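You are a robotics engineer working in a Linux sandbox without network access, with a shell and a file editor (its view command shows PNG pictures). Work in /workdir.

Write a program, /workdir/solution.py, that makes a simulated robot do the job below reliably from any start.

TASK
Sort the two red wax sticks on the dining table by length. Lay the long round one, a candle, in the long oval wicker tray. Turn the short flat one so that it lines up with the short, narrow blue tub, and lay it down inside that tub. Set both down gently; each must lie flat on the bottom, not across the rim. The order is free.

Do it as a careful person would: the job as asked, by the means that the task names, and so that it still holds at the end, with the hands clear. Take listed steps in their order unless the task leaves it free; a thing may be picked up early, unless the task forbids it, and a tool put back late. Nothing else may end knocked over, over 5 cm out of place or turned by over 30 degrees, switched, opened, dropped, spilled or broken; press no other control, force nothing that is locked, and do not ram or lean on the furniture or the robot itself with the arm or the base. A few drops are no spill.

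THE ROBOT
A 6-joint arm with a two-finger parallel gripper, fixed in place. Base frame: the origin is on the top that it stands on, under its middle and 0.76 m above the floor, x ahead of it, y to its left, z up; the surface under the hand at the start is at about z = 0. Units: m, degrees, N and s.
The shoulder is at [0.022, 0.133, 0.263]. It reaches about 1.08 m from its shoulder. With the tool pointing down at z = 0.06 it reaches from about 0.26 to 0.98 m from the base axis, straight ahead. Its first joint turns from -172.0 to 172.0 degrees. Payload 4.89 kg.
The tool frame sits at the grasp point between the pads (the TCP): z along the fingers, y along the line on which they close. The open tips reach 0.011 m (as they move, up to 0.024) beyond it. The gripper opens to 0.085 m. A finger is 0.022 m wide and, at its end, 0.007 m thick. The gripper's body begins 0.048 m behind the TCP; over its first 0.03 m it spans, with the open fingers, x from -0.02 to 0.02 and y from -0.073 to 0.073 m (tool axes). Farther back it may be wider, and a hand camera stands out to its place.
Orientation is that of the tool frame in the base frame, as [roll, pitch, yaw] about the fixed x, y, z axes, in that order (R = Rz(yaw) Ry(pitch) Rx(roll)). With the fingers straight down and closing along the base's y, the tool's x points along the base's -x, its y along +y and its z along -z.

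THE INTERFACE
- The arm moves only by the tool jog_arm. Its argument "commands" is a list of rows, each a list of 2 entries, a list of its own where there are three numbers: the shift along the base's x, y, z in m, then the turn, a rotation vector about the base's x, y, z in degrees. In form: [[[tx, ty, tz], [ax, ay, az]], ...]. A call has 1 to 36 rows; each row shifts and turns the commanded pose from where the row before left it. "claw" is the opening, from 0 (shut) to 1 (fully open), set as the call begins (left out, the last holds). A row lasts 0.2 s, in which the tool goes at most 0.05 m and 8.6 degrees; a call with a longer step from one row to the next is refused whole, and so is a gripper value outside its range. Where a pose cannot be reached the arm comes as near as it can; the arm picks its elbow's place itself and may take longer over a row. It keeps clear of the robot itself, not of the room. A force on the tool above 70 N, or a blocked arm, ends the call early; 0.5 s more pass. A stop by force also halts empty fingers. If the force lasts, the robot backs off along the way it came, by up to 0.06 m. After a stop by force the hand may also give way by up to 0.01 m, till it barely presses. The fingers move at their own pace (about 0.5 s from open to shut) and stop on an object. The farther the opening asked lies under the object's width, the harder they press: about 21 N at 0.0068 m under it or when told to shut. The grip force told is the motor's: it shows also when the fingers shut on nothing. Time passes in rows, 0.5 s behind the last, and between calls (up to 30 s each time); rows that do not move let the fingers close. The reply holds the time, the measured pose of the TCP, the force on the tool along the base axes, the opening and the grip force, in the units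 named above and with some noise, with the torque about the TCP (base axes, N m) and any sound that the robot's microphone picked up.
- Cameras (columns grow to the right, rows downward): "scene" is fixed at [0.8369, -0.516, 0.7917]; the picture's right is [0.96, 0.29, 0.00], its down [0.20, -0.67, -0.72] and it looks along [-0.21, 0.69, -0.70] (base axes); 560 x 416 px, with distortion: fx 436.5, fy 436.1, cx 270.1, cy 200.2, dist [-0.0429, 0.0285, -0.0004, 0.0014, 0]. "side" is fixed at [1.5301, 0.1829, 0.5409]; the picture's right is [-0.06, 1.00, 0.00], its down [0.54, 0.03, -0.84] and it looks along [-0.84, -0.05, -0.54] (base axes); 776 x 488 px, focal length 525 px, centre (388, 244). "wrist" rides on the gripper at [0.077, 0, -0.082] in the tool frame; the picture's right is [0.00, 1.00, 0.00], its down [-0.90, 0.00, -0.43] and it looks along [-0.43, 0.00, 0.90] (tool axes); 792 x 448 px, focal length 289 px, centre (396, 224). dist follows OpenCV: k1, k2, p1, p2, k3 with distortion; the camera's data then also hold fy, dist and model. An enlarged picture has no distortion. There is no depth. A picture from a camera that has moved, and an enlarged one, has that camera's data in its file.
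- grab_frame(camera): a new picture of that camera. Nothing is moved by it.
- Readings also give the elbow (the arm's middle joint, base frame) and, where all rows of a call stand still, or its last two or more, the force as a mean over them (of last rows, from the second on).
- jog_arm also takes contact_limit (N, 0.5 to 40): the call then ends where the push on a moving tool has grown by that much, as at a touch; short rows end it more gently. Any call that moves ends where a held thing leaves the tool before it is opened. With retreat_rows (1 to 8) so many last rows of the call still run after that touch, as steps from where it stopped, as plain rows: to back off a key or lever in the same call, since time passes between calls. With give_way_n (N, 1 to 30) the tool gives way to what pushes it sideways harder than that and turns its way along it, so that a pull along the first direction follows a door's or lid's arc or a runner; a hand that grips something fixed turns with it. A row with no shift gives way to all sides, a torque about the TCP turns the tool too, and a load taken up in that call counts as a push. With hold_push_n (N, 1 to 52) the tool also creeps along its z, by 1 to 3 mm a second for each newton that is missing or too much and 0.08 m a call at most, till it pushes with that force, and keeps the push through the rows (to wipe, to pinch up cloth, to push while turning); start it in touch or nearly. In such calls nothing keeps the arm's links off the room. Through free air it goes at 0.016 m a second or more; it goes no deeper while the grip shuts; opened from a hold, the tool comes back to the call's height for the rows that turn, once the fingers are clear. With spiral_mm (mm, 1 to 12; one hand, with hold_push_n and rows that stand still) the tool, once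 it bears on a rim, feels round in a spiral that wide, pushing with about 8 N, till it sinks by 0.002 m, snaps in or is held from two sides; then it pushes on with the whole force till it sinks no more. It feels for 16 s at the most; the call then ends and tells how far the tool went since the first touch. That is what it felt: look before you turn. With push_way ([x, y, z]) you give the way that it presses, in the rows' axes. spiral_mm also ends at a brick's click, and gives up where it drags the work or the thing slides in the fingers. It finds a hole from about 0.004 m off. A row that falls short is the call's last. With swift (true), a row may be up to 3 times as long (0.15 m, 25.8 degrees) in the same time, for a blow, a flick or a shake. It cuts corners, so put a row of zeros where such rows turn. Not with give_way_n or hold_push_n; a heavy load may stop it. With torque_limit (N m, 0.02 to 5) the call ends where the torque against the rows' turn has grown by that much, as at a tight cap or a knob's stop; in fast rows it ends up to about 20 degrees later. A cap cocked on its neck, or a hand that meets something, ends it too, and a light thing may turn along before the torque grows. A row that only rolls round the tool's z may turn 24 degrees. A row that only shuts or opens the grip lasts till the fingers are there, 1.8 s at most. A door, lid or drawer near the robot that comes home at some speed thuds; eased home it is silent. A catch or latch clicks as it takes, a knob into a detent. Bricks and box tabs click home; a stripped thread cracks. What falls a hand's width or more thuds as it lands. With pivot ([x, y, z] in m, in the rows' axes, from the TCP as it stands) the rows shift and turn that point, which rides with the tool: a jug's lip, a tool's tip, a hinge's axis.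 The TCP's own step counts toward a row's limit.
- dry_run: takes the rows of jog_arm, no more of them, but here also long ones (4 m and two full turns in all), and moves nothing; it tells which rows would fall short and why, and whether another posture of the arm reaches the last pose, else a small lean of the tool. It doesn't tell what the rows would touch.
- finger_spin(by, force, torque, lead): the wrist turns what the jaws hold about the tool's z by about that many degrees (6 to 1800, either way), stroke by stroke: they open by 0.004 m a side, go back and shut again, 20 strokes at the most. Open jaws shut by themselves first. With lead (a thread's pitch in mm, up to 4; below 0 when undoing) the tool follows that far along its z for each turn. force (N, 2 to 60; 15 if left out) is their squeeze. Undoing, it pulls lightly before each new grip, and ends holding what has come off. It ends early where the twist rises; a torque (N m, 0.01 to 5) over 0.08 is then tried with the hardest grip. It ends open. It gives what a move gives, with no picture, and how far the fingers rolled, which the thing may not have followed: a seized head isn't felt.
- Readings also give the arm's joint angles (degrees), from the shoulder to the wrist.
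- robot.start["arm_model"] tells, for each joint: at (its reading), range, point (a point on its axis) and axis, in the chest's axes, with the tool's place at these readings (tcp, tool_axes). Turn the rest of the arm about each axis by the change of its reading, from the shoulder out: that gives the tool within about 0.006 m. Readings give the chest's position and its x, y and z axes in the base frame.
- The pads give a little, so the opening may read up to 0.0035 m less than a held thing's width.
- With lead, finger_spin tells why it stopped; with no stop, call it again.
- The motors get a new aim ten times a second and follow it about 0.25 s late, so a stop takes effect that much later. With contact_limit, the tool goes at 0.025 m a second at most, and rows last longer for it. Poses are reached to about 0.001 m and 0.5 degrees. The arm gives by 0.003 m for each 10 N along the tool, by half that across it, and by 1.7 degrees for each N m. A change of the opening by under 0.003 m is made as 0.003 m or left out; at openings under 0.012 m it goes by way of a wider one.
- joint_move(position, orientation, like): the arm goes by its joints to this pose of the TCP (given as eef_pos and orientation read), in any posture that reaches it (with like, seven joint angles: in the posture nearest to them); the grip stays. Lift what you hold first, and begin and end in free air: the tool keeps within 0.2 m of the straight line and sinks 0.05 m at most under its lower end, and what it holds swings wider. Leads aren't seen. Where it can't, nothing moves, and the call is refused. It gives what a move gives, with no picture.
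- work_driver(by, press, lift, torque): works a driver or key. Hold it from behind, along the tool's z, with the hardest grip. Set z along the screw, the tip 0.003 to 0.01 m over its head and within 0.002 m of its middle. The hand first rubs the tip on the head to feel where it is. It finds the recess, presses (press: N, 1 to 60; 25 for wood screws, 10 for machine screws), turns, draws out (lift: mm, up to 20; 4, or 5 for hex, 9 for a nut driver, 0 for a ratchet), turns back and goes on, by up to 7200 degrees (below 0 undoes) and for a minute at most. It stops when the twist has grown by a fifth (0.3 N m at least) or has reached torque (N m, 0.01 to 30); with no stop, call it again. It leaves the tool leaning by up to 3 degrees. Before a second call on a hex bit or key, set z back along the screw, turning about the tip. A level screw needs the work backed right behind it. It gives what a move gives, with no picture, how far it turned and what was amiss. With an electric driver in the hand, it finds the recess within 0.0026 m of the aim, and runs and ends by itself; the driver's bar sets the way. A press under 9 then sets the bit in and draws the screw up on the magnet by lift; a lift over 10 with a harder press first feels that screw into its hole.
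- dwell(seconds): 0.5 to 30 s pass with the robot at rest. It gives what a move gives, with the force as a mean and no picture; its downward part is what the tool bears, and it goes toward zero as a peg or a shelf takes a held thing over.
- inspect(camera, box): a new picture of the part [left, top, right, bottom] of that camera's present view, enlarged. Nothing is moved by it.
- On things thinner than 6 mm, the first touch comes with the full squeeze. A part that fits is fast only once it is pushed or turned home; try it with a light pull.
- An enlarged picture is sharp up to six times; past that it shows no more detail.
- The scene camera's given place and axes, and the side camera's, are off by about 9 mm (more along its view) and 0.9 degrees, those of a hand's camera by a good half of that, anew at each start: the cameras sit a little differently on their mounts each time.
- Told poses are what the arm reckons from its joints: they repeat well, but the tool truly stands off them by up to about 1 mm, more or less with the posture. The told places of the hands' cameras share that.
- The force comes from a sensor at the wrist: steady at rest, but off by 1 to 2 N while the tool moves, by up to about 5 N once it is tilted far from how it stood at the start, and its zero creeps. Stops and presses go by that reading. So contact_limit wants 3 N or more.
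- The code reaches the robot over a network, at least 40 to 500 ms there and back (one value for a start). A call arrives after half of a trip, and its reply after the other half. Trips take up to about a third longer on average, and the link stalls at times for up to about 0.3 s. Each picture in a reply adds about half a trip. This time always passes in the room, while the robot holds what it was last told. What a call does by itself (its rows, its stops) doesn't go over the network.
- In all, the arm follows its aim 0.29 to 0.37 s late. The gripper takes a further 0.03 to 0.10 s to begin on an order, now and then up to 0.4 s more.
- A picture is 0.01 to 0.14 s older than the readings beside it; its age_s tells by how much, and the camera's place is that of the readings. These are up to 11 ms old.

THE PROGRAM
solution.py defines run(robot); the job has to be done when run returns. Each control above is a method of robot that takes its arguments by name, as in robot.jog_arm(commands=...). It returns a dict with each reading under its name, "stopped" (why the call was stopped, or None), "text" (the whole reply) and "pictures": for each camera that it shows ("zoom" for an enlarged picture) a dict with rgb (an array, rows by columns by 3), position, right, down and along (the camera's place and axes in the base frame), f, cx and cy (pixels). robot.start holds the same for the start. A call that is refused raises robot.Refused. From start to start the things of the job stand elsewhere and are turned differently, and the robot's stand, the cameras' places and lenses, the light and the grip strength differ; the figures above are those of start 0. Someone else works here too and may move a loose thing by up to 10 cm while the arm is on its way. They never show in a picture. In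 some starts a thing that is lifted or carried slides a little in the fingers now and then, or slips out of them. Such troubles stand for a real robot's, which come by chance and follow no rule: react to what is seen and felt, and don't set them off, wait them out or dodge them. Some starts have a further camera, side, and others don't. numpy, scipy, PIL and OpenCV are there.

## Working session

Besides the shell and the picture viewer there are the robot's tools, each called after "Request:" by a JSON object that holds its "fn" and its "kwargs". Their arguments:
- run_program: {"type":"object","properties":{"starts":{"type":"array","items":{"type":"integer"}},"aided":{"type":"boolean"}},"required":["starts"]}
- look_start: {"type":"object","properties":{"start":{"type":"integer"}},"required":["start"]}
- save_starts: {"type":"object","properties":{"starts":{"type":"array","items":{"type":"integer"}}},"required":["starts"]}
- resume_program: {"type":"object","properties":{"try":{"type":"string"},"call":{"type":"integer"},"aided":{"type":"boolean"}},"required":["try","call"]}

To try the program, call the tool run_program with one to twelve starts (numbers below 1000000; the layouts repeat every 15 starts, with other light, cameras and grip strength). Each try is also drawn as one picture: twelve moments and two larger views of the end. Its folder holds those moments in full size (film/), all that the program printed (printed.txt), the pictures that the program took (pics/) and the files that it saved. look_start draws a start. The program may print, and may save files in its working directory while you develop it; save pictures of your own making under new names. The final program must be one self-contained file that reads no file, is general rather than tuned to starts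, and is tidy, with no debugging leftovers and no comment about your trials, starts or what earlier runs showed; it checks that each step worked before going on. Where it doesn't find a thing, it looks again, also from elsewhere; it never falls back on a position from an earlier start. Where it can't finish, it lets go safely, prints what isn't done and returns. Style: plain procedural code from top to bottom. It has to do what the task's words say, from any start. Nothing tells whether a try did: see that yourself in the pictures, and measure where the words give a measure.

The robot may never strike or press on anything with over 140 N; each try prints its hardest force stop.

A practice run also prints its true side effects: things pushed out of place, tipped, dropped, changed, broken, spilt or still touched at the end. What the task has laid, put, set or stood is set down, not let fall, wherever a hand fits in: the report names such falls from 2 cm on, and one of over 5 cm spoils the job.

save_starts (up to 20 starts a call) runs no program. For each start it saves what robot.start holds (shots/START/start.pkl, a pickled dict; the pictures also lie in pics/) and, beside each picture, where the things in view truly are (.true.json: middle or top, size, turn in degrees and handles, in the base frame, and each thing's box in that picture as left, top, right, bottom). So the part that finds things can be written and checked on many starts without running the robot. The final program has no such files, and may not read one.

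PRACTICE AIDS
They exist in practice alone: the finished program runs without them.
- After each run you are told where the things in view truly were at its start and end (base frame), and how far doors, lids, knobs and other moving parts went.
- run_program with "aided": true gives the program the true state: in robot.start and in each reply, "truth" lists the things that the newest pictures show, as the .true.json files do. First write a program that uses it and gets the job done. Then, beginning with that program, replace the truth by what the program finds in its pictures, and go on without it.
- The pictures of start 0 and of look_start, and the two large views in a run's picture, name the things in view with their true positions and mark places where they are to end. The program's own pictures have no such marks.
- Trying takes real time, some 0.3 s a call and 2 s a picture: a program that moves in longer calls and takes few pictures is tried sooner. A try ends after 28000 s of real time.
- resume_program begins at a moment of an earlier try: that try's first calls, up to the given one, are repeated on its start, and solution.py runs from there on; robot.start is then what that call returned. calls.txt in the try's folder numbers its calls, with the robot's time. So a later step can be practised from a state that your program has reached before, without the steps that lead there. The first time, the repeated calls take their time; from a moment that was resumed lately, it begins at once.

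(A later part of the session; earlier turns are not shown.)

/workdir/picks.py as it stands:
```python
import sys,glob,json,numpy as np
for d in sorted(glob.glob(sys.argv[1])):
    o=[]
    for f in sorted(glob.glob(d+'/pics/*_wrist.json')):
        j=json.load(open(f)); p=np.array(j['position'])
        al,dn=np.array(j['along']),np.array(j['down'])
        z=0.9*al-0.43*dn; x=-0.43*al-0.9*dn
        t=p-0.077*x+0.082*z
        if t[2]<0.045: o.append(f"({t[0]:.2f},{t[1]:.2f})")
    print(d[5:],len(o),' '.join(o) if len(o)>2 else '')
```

Request:
{"fn": "run_program", "kwargs": {"starts": [750000,750001,750002,750003,750004,750005,750006,750007,750008,750009]}}

```text
start 750000: the program ran to its end; ended at 108 s after 87 calls; force stops 0; side effects: none; picture: runs/039_start750000/film.png
truly, at the start (base frame, m): candle middle [0.492, 0.03, 0.011], turned -167.0 degrees; wicker tray top [0.995, 0.051, 0.008], turned -153.0 degrees; bottle wax stick middle [0.459, 0.369, 0.008], turned -9.0 degrees; laundry tablet tub top [0.686, -0.023, 0.004], turned 164.0 degrees; slice of bread middle [0.5, 0.201, 0.007]; slice of bread middle [0.35, 0.201, 0.007]; croissant middle [0.2, 0.2, 0.027], turned -160.0 degrees; laundry tablet tub middle [0.686, -0.023, 0.015], turned 164.0 degrees
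truly, at the end (base frame, m): candle middle [0.994, 0.051, 0.019], turned -63.0 degrees; wicker tray top [0.995, 0.051, 0.008], turned -153.0 degrees; bottle wax stick middle [0.686, -0.023, 0.012], turned -16.0 degrees; laundry tablet tub top [0.686, -0.023, 0.004], turned 164.0 degrees; laundry tablet tub middle [0.686, -0.023, 0.015], turned 164.0 degrees; wicker tray middle [0.995, 0.051, 0.014], turned -153.0 degrees; slice of bread middle [0.5, 0.201, 0.007]
The candle lies in the tray.
The stick lies in the tub.

start 750001: the program ran to its end; ended at 107 s after 94 calls; force stops 0; side effects: none; picture: runs/039_start750001/film.png
truly, at the start (base frame, m): candle middle [0.455, -0.06, 0.011], turned -74.0 degrees; wicker tray top [0.92, -0.002, 0.008], turned -84.0 degrees; bottle wax stick middle [0.465, 0.328, 0.008], turned -78.0 degrees; laundry tablet tub top [0.652, 0.03, 0.004], turned -15.0 degrees; laundry tablet tub middle [0.652, 0.03, 0.015], turned -15.0 degrees; slice of bread middle [0.5, 0.151, 0.007]; slice of bread middle [0.35, 0.151, 0.007]; croissant middle [0.2, 0.15, 0.027], turned -160.0 degrees
truly, at the end (base frame, m): candle middle [0.913, -0.002, 0.019], turned -172.0 degrees; wicker tray top [0.92, -0.002, 0.008], turned -84.0 degrees; bottle wax stick middle [0.651, 0.03, 0.012], turned -15.0 degrees; laundry tablet tub top [0.653, 0.029, 0.004], turned -15.0 degrees; laundry tablet tub middle [0.653, 0.029, 0.015], turned -15.0 degrees; slice of bread middle [0.5, 0.151, 0.007]; wicker tray middle [0.92, -0.002, 0.014], turned -84.0 degrees; slice of bread middle [0.35, 0.151, 0.007]
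The candle lies in the tray.
The stick lies in the tub.

start 750002: the program ran to its end; ended at 203 s after 149 calls; force stops 0; side effects: none; picture: runs/039_start750002/film.png
truly, at the start (base frame, m): candle middle [0.362, -0.034, 0.011], turned 59.0 degrees; wicker tray top [0.9, 0.05, 0.008], turned -90.0 degrees; bottle wax stick middle [0.611, 0.398, 0.008], turned -156.0 degrees; laundry tablet tub top [0.708, 0.027, 0.004], turned -133.0 degrees; slice of bread middle [0.4, 0.151, 0.007]; slice of bread middle [0.55, 0.151, 0.007]; croissant middle [0.25, 0.15, 0.027], turned -160.0 degrees; laundry tablet tub middle [0.708, 0.027, 0.015], turned -133.0 degrees
truly, at the end (base frame, m): candle middle [0.899, 0.053, 0.019], turned 0.0 degrees; wicker tray top [0.9, 0.05, 0.008], turned -90.0 degrees; bottle wax stick middle [0.708, 0.026, 0.012], turned -134.0 degrees; laundry tablet tub top [0.708, 0.027, 0.004], turned -133.0 degrees; laundry tablet tub middle [0.708, 0.027, 0.015], turned -133.0 degrees; wicker tray middle [0.9, 0.05, 0.014], turned -90.0 degrees; slice of bread middle [0.55, 0.151, 0.007]; slice of bread middle [0.4, 0.151, 0.007]; wine glass middle [0.75, 0.43, 0.068], turned 180.0 degrees
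The candle lies in the tray.
The stick lies in the tub.

start 750003: the program ran to its end; ended at 220 s after 180 calls; force stops 0; side effects: none; picture: runs/039_start750003/film.png
truly, at the start (base frame, m): candle middle [0.279, 0.013, 0.011], turned -110.0 degrees; wicker tray top [1.053, 0.033, 0.008], turned -171.0 degrees; bottle wax stick middle [0.702, 0.309, 0.008], turned 55.0 degrees; laundry tablet tub top [0.7, -0.062, 0.004], turned -82.0 degrees; slice of bread middle [0.4, 0.151, 0.007]; croissant middle [0.25, 0.15, 0.027], turned -160.0 degrees; slice of bread middle [0.55, 0.151, 0.007]; wine glass middle [0.75, 0.43, 0.068], turned 180.0 degrees
truly, at the end (base frame, m): candle middle [1.058, 0.033, 0.019], turned 99.0 degrees; wicker tray top [1.053, 0.033, 0.008], turned -171.0 degrees; bottle wax stick middle [0.7, -0.063, 0.012], turned -82.0 degrees; laundry tablet tub top [0.7, -0.063, 0.004], turned -82.0 degrees; laundry tablet tub middle [0.7, -0.063, 0.015], turned -82.0 degrees; slice of bread middle [0.55, 0.151, 0.007]; wicker tray middle [1.053, 0.033, 0.014], turned -171.0 degrees
The candle lies in the tray.
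The stick lies in the tub.

start 750004: the program ran to its end; ended at 145 s after 119 calls; force stops 0; side effects: none; picture: runs/039_start750004/film.png
truly, at the start (base frame, m): candle middle [0.329, -0.114, 0.011], turned 149.0 degrees; wicker tray top [1.055, -0.018, 0.008], turned -157.0 degrees; bottle wax stick middle [0.585, 0.334, 0.008], turned 106.0 degrees; laundry tablet tub top [0.736, -0.077, 0.004], turned 139.0 degrees; slice of bread middle [0.55, 0.151, 0.007]; slice of bread middle [0.4, 0.151, 0.007]; wine glass middle [0.75, 0.43, 0.068], turned 180.0 degrees; croissant middle [0.25, 0.15, 0.027], turned -160.0 degrees; soup spoon middle [0.69, 0.621, 0.005], turned 180.0 degrees
truly, at the end (base frame, m): candle middle [1.053, -0.015, 0.019], turned -66.0 degrees; wicker tray top [1.055, -0.018, 0.008], turned -157.0 degrees; bottle wax stick middle [0.735, -0.076, 0.012], turned 139.0 degrees; laundry tablet tub top [0.736, -0.077, 0.004], turned 139.0 degrees; laundry tablet tub middle [0.736, -0.077, 0.015], turned 139.0 degrees; wicker tray middle [1.055, -0.018, 0.014], turned -157.0 degrees; slice of bread middle [0.55, 0.151, 0.007]
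The candle lies in the tray.
The stick lies in the tub.

start 750005: the program ran to its end; ended at 129 s after 94 calls; force stops 0; side effects: none; picture: runs/039_start750005/film.png
truly, at the start (base frame, m): candle middle [0.136, -0.27, 0.011], turned 156.0 degrees; wicker tray top [0.694, -0.629, 0.008], turned -57.0 degrees; bottle wax stick middle [0.602, -0.139, 0.008], turned 124.0 degrees; laundry tablet tub top [0.506, -0.404, 0.004], turned 29.0 degrees
truly, at the end (base frame, m): candle middle [0.696, -0.633, 0.019], turned -147.0 degrees; wicker tray top [0.694, -0.629, 0.008], turned -57.0 degrees; bottle wax stick middle [0.505, -0.405, 0.012], turned -151.0 degrees; laundry tablet tub top [0.506, -0.405, 0.004], turned 29.0 degrees; laundry tablet tub middle [0.506, -0.405, 0.015], turned 29.0 degrees; slice of bread middle [0.46, -0.247, 0.007]; wicker tray middle [0.694, -0.629, 0.014], turned -57.0 degrees; wine glass middle [0.799, -0.191, 0.068], turned 135.0 degrees; slice of bread middle [0.354, -0.141, 0.007]
The candle lies in the tray.
The stick lies in the tub.

start 750006: the program ran to its end; ended at 111 s after 98 calls; force stops 0; side effects: none; picture: runs/039_start750006/film.png
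truly, at the start (base frame, m): candle middle [0.315, 0.045, 0.011], turned 125.0 degrees; wicker tray top [1.055, 0.046, 0.008], turned 81.0 degrees; bottle wax stick middle [0.626, 0.391, 0.008], turned 71.0 degrees; laundry tablet tub top [0.722, -0.1, 0.004], turned -10.0 degrees; slice of bread middle [0.4, 0.201, 0.007]; slice of bread middle [0.55, 0.201, 0.007]; croissant middle [0.25, 0.2, 0.027], turned -160.0 degrees; laundry tablet tub middle [0.722, -0.1, 0.015], turned -10.0 degrees
truly, at the end (base frame, m): candle middle [1.027, 0.05, 0.019], turned -9.0 degrees; wicker tray top [1.055, 0.046, 0.008], turned 81.0 degrees; bottle wax stick middle [0.721, -0.099, 0.012], turned -10.0 degrees; laundry tablet tub top [0.722, -0.099, 0.004], turned -10.0 degrees; laundry tablet tub middle [0.722, -0.099, 0.015], turned -10.0 degrees; wicker tray middle [1.055, 0.046, 0.014], turned 81.0 degrees; slice of bread middle [0.55, 0.201, 0.007]
The candle lies in the tray.
The stick lies in the tub.

start 750007: the program ran to its end; ended at 133 s after 106 calls; force stops 0; side effects: none; picture: runs/039_start750007/film.png
truly, at the start (base frame, m): candle middle [0.519, -0.057, 0.011], turned -106.0 degrees; wicker tray top [0.972, -0.05, 0.008], turned 178.0 degrees; bottle wax stick middle [0.466, 0.35, 0.008], turned -167.0 degrees; laundry tablet tub top [0.687, -0.099, 0.004], turned -83.0 degrees; slice of bread middle [0.5, 0.151, 0.007]; laundry tablet tub middle [0.687, -0.099, 0.015], turned -83.0 degrees; slice of bread middle [0.35, 0.151, 0.007]; wine glass middle [0.7, 0.43, 0.068], turned 180.0 degrees; croissant middle [0.2, 0.15, 0.027], turned -160.0 degrees
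truly, at the end (base frame, m): candle middle [0.958, -0.048, 0.019], turned -92.0 degrees; wicker tray top [0.972, -0.05, 0.008], turned 178.0 degrees; bottle wax stick middle [0.687, -0.099, 0.012], turned 97.0 degrees; laundry tablet tub top [0.687, -0.099, 0.004], turned -83.0 degrees; laundry tablet tub middle [0.687, -0.099, 0.015], turned -83.0 degrees; wicker tray middle [0.972, -0.05, 0.014], turned 178.0 degrees; slice of bread middle [0.5, 0.151, 0.007]
The candle lies in the tray.
The stick lies in the tub.

start 750008: the program ran to its end; ended at 121 s after 96 calls; force stops 0; side effects: none; picture: runs/039_start750008/film.png
truly, at the start (base frame, m): candle middle [0.399, -0.115, 0.011], turned -150.0 degrees; wicker tray top [1.038, 0.068, 0.008], turned -4.0 degrees; bottle wax stick middle [0.564, 0.319, 0.008], turned 108.0 degrees; laundry tablet tub top [0.796, -0.081, 0.004], turned -99.0 degrees
truly, at the end (base frame, m): candle middle [1.028, 0.064, 0.019], turned -97.0 degrees; wicker tray top [1.038, 0.068, 0.008], turned -4.0 degrees; bottle wax stick middle [0.796, -0.08, 0.012], turned 81.0 degrees; laundry tablet tub top [0.796, -0.081, 0.004], turned -99.0 degrees; laundry tablet tub middle [0.796, -0.081, 0.015], turned -99.0 degrees; wicker tray middle [1.038, 0.068, 0.014], turned -4.0 degrees; slice of bread middle [0.55, 0.151, 0.007]
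The candle lies in the tray.
The stick lies in the tub.

start 750009: the program ran to its end; ended at 106 s after 85 calls; force stops 0; side effects: none; picture: runs/039_start750009/film.png
truly, at the start (base frame, m): candle middle [0.323, -0.12, 0.011], turned -96.0 degrees; wicker tray top [0.9, 0.05, 0.008], turned -90.0 degrees; bottle wax stick middle [0.639, 0.277, 0.008], turned 1.0 degrees; laundry tablet tub top [0.694, -0.131, 0.004], turned -22.0 degrees; slice of bread middle [0.4, 0.151, 0.007]; slice of bread middle [0.55, 0.151, 0.007]; croissant middle [0.25, 0.15, 0.027], turned -160.0 degrees; wine glass middle [0.75, 0.43, 0.068], turned 180.0 degrees; dinner napkin middle [0.23, 0.63, 0.002], its own corners [[0.307, 0.706, 0.001], [0.301, 0.707, 0.002], [0.302, 0.701, 0.003], [0.304, 0.7, 0.004]], 26% lying open; soup spoon middle [0.69, 0.621, 0.005], turned 180.0 degrees
truly, at the end (base frame, m): candle middle [0.899, 0.049, 0.019], turned -178.0 degrees; wicker tray top [0.9, 0.05, 0.008], turned -90.0 degrees; bottle wax stick middle [0.693, -0.131, 0.012], turned -22.0 degrees; laundry tablet tub top [0.694, -0.132, 0.004], turned -22.0 degrees; laundry tablet tub middle [0.694, -0.132, 0.015], turned -22.0 degrees; wicker tray middle [0.9, 0.05, 0.014], turned -90.0 degrees; slice of bread middle [0.55, 0.151, 0.007]
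The candle lies in the tray.
The stick lies in the tub.
```

```bash
cd /workdir && python3 picks.py 'runs/039*'
```

```text
039_start750000 2 
039_start750001 2 
039_start750002 5 (0.36,-0.03) (0.42,-0.03) (0.61,0.40) (0.61,0.40) (0.64,0.30)
039_start750003 5 (0.27,-0.05) (0.32,-0.05) (0.70,0.31) (0.70,0.19) (0.70,0.19)
039_start750004 2 
039_start750005 2 
039_start750006 2 
039_start750007 3 (0.52,-0.06) (0.47,0.35) (0.47,0.35)
039_start750008 2 
039_start750009 2 
```

Request:
{"fn": "run_program", "kwargs": {"starts": [750010,750011,750012,750013,750014]}}

```text
start 750010: the program ran to its end; ended at 146 s after 85 calls; force stops 0; side effects: none; picture: runs/040_start750010/film.png
truly, at the start (base frame, m): candle middle [0.492, -0.047, 0.011], turned -128.0 degrees; wicker tray top [0.897, -0.043, 0.008], turned -81.0 degrees; bottle wax stick middle [0.65, 0.219, 0.008], turned -62.0 degrees; laundry tablet tub top [0.65, -0.069, 0.004], turned -92.0 degrees; laundry tablet tub middle [0.65, -0.069, 0.015], turned -92.0 degrees
truly, at the end (base frame, m): candle middle [0.896, -0.044, 0.019], turned -169.0 degrees; wicker tray top [0.897, -0.043, 0.008], turned -81.0 degrees; bottle wax stick middle [0.651, -0.069, 0.012], turned -92.0 degrees; laundry tablet tub top [0.651, -0.069, 0.004], turned -92.0 degrees; laundry tablet tub middle [0.651, -0.069, 0.015], turned -92.0 degrees; wicker tray middle [0.897, -0.043, 0.014], turned -81.0 degrees; slice of bread middle [0.5, 0.151, 0.007]
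The candle lies in the tray.
The stick lies in the tub.

start 750011: the program ran to its end; ended at 120 s after 93 calls; force stops 0; side effects: none; picture: runs/040_start750011/film.png
truly, at the start (base frame, m): candle middle [0.47, -0.008, 0.011], turned -90.0 degrees; wicker tray top [0.969, -0.05, 0.008], turned 85.0 degrees; bottle wax stick middle [0.608, 0.327, 0.008], turned -78.0 degrees; laundry tablet tub top [0.628, -0.126, 0.004], turned 174.0 degrees; laundry tablet tub middle [0.628, -0.126, 0.015], turned 174.0 degrees
truly, at the end (base frame, m): candle middle [0.942, -0.048, 0.019], turned 176.0 degrees; wicker tray top [0.969, -0.05, 0.008], turned 85.0 degrees; bottle wax stick middle [0.627, -0.127, 0.012], turned -6.0 degrees; laundry tablet tub top [0.628, -0.128, 0.004], turned 174.0 degrees; laundry tablet tub middle [0.628, -0.128, 0.015], turned 174.0 degrees; wicker tray middle [0.969, -0.05, 0.014], turned 85.0 degrees; slice of bread middle [0.5, 0.151, 0.007]
The candle lies in the tray.
The stick lies in the tub.

start 750012: the program ran to its end; ended at 135 s after 106 calls; force stops 0; side effects: none; picture: runs/040_start750012/film.png
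truly, at the start (base frame, m): candle middle [0.338, -0.088, 0.011], turned -87.0 degrees; wicker tray top [0.885, 0.042, 0.008], turned 88.0 degrees; bottle wax stick middle [0.595, 0.363, 0.008], turned -14.0 degrees; laundry tablet tub top [0.643, 0.154, 0.004], turned 107.0 degrees; laundry tablet tub middle [0.643, 0.154, 0.015], turned 107.0 degrees; slice of bread middle [0.5, 0.201, 0.007]; slice of bread middle [0.35, 0.201, 0.007]; wicker tray middle [0.885, 0.042, 0.014], turned 88.0 degrees
truly, at the end (base frame, m): candle middle [0.89, 0.044, 0.019], turned 179.0 degrees; wicker tray top [0.885, 0.042, 0.008], turned 89.0 degrees; bottle wax stick middle [0.643, 0.155, 0.012], turned -73.0 degrees; laundry tablet tub top [0.644, 0.154, 0.004], turned 107.0 degrees; laundry tablet tub middle [0.644, 0.154, 0.015], turned 107.0 degrees; slice of bread middle [0.5, 0.201, 0.007]; wicker tray middle [0.885, 0.042, 0.014], turned 89.0 degrees; slice of bread middle [0.35, 0.201, 0.007]; wine glass middle [0.7, 0.48, 0.068], turned 180.0 degrees
The candle lies in the tray.
The stick lies in the tub.

start 750013: the program ran to its end; ended at 185 s after 139 calls; force stops 0; side effects: none; picture: runs/040_start750013/film.png
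truly, at the start (base frame, m): candle middle [0.324, -0.098, 0.011], turned 14.0 degrees; wicker tray top [0.942, 0.003, 0.008], turned 16.0 degrees; bottle wax stick middle [0.495, 0.31, 0.008], turned 92.0 degrees; laundry tablet tub top [0.666, -0.091, 0.004], turned 120.0 degrees; laundry tablet tub middle [0.666, -0.091, 0.015], turned 120.0 degrees
truly, at the end (base frame, m): candle middle [0.945, 0.005, 0.019], turned -76.0 degrees; wicker tray top [0.942, 0.003, 0.008], turned 16.0 degrees; bottle wax stick middle [0.666, -0.09, 0.012], turned 120.0 degrees; laundry tablet tub top [0.666, -0.091, 0.004], turned 120.0 degrees; laundry tablet tub middle [0.666, -0.091, 0.015], turned 120.0 degrees; wicker tray middle [0.942, 0.003, 0.014], turned 16.0 degrees; slice of bread middle [0.5, 0.151, 0.007]
The candle lies in the tray.
The stick lies in the tub.

start 750014: the program ran to its end; ended at 153 s after 101 calls; force stops 0; side effects: none; picture: runs/040_start750014/film.png
truly, at the start (base frame, m): candle middle [0.464, -0.093, 0.011], turned -83.0 degrees; wicker tray top [0.998, -0.091, 0.008], turned -176.0 degrees; bottle wax stick middle [0.576, 0.351, 0.008], turned -22.0 degrees; laundry tablet tub top [0.724, -0.078, 0.004], turned 11.0 degrees; laundry tablet tub middle [0.724, -0.078, 0.015], turned 11.0 degrees
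truly, at the end (base frame, m): candle middle [0.998, -0.091, 0.019], turned -87.0 degrees; wicker tray top [0.998, -0.091, 0.008], turned -176.0 degrees; bottle wax stick middle [0.723, -0.079, 0.012], turned 11.0 degrees; laundry tablet tub top [0.724, -0.079, 0.004], turned 11.0 degrees; laundry tablet tub middle [0.724, -0.079, 0.015], turned 11.0 degrees; wicker tray middle [0.998, -0.091, 0.014], turned -176.0 degrees; slice of bread middle [0.55, 0.151, 0.007]
The candle lies in the tray.
The stick lies in the tub.
```

```bash
cd /workdir && python3 picks.py 'runs/040*'; md5sum solution.py runs/040_start750014/solution.py; grep -c -E 'truth|open\(|pickle' solution.py
```

```text
040_start750010 2 
040_start750011 2 
040_start750012 3 (0.34,-0.09) (0.60,0.36) (0.60,0.36)
040_start750013 4 (0.32,-0.10) (0.42,-0.08) (0.50,0.31) (0.50,0.31)
040_start750014 2 
0c0f91d80aaf9dbe6e7efacc2d68fcf8  solution.py
0c0f91d80aaf9dbe6e7efacc2d68fcf8  runs/040_start750014/solution.py
0
```

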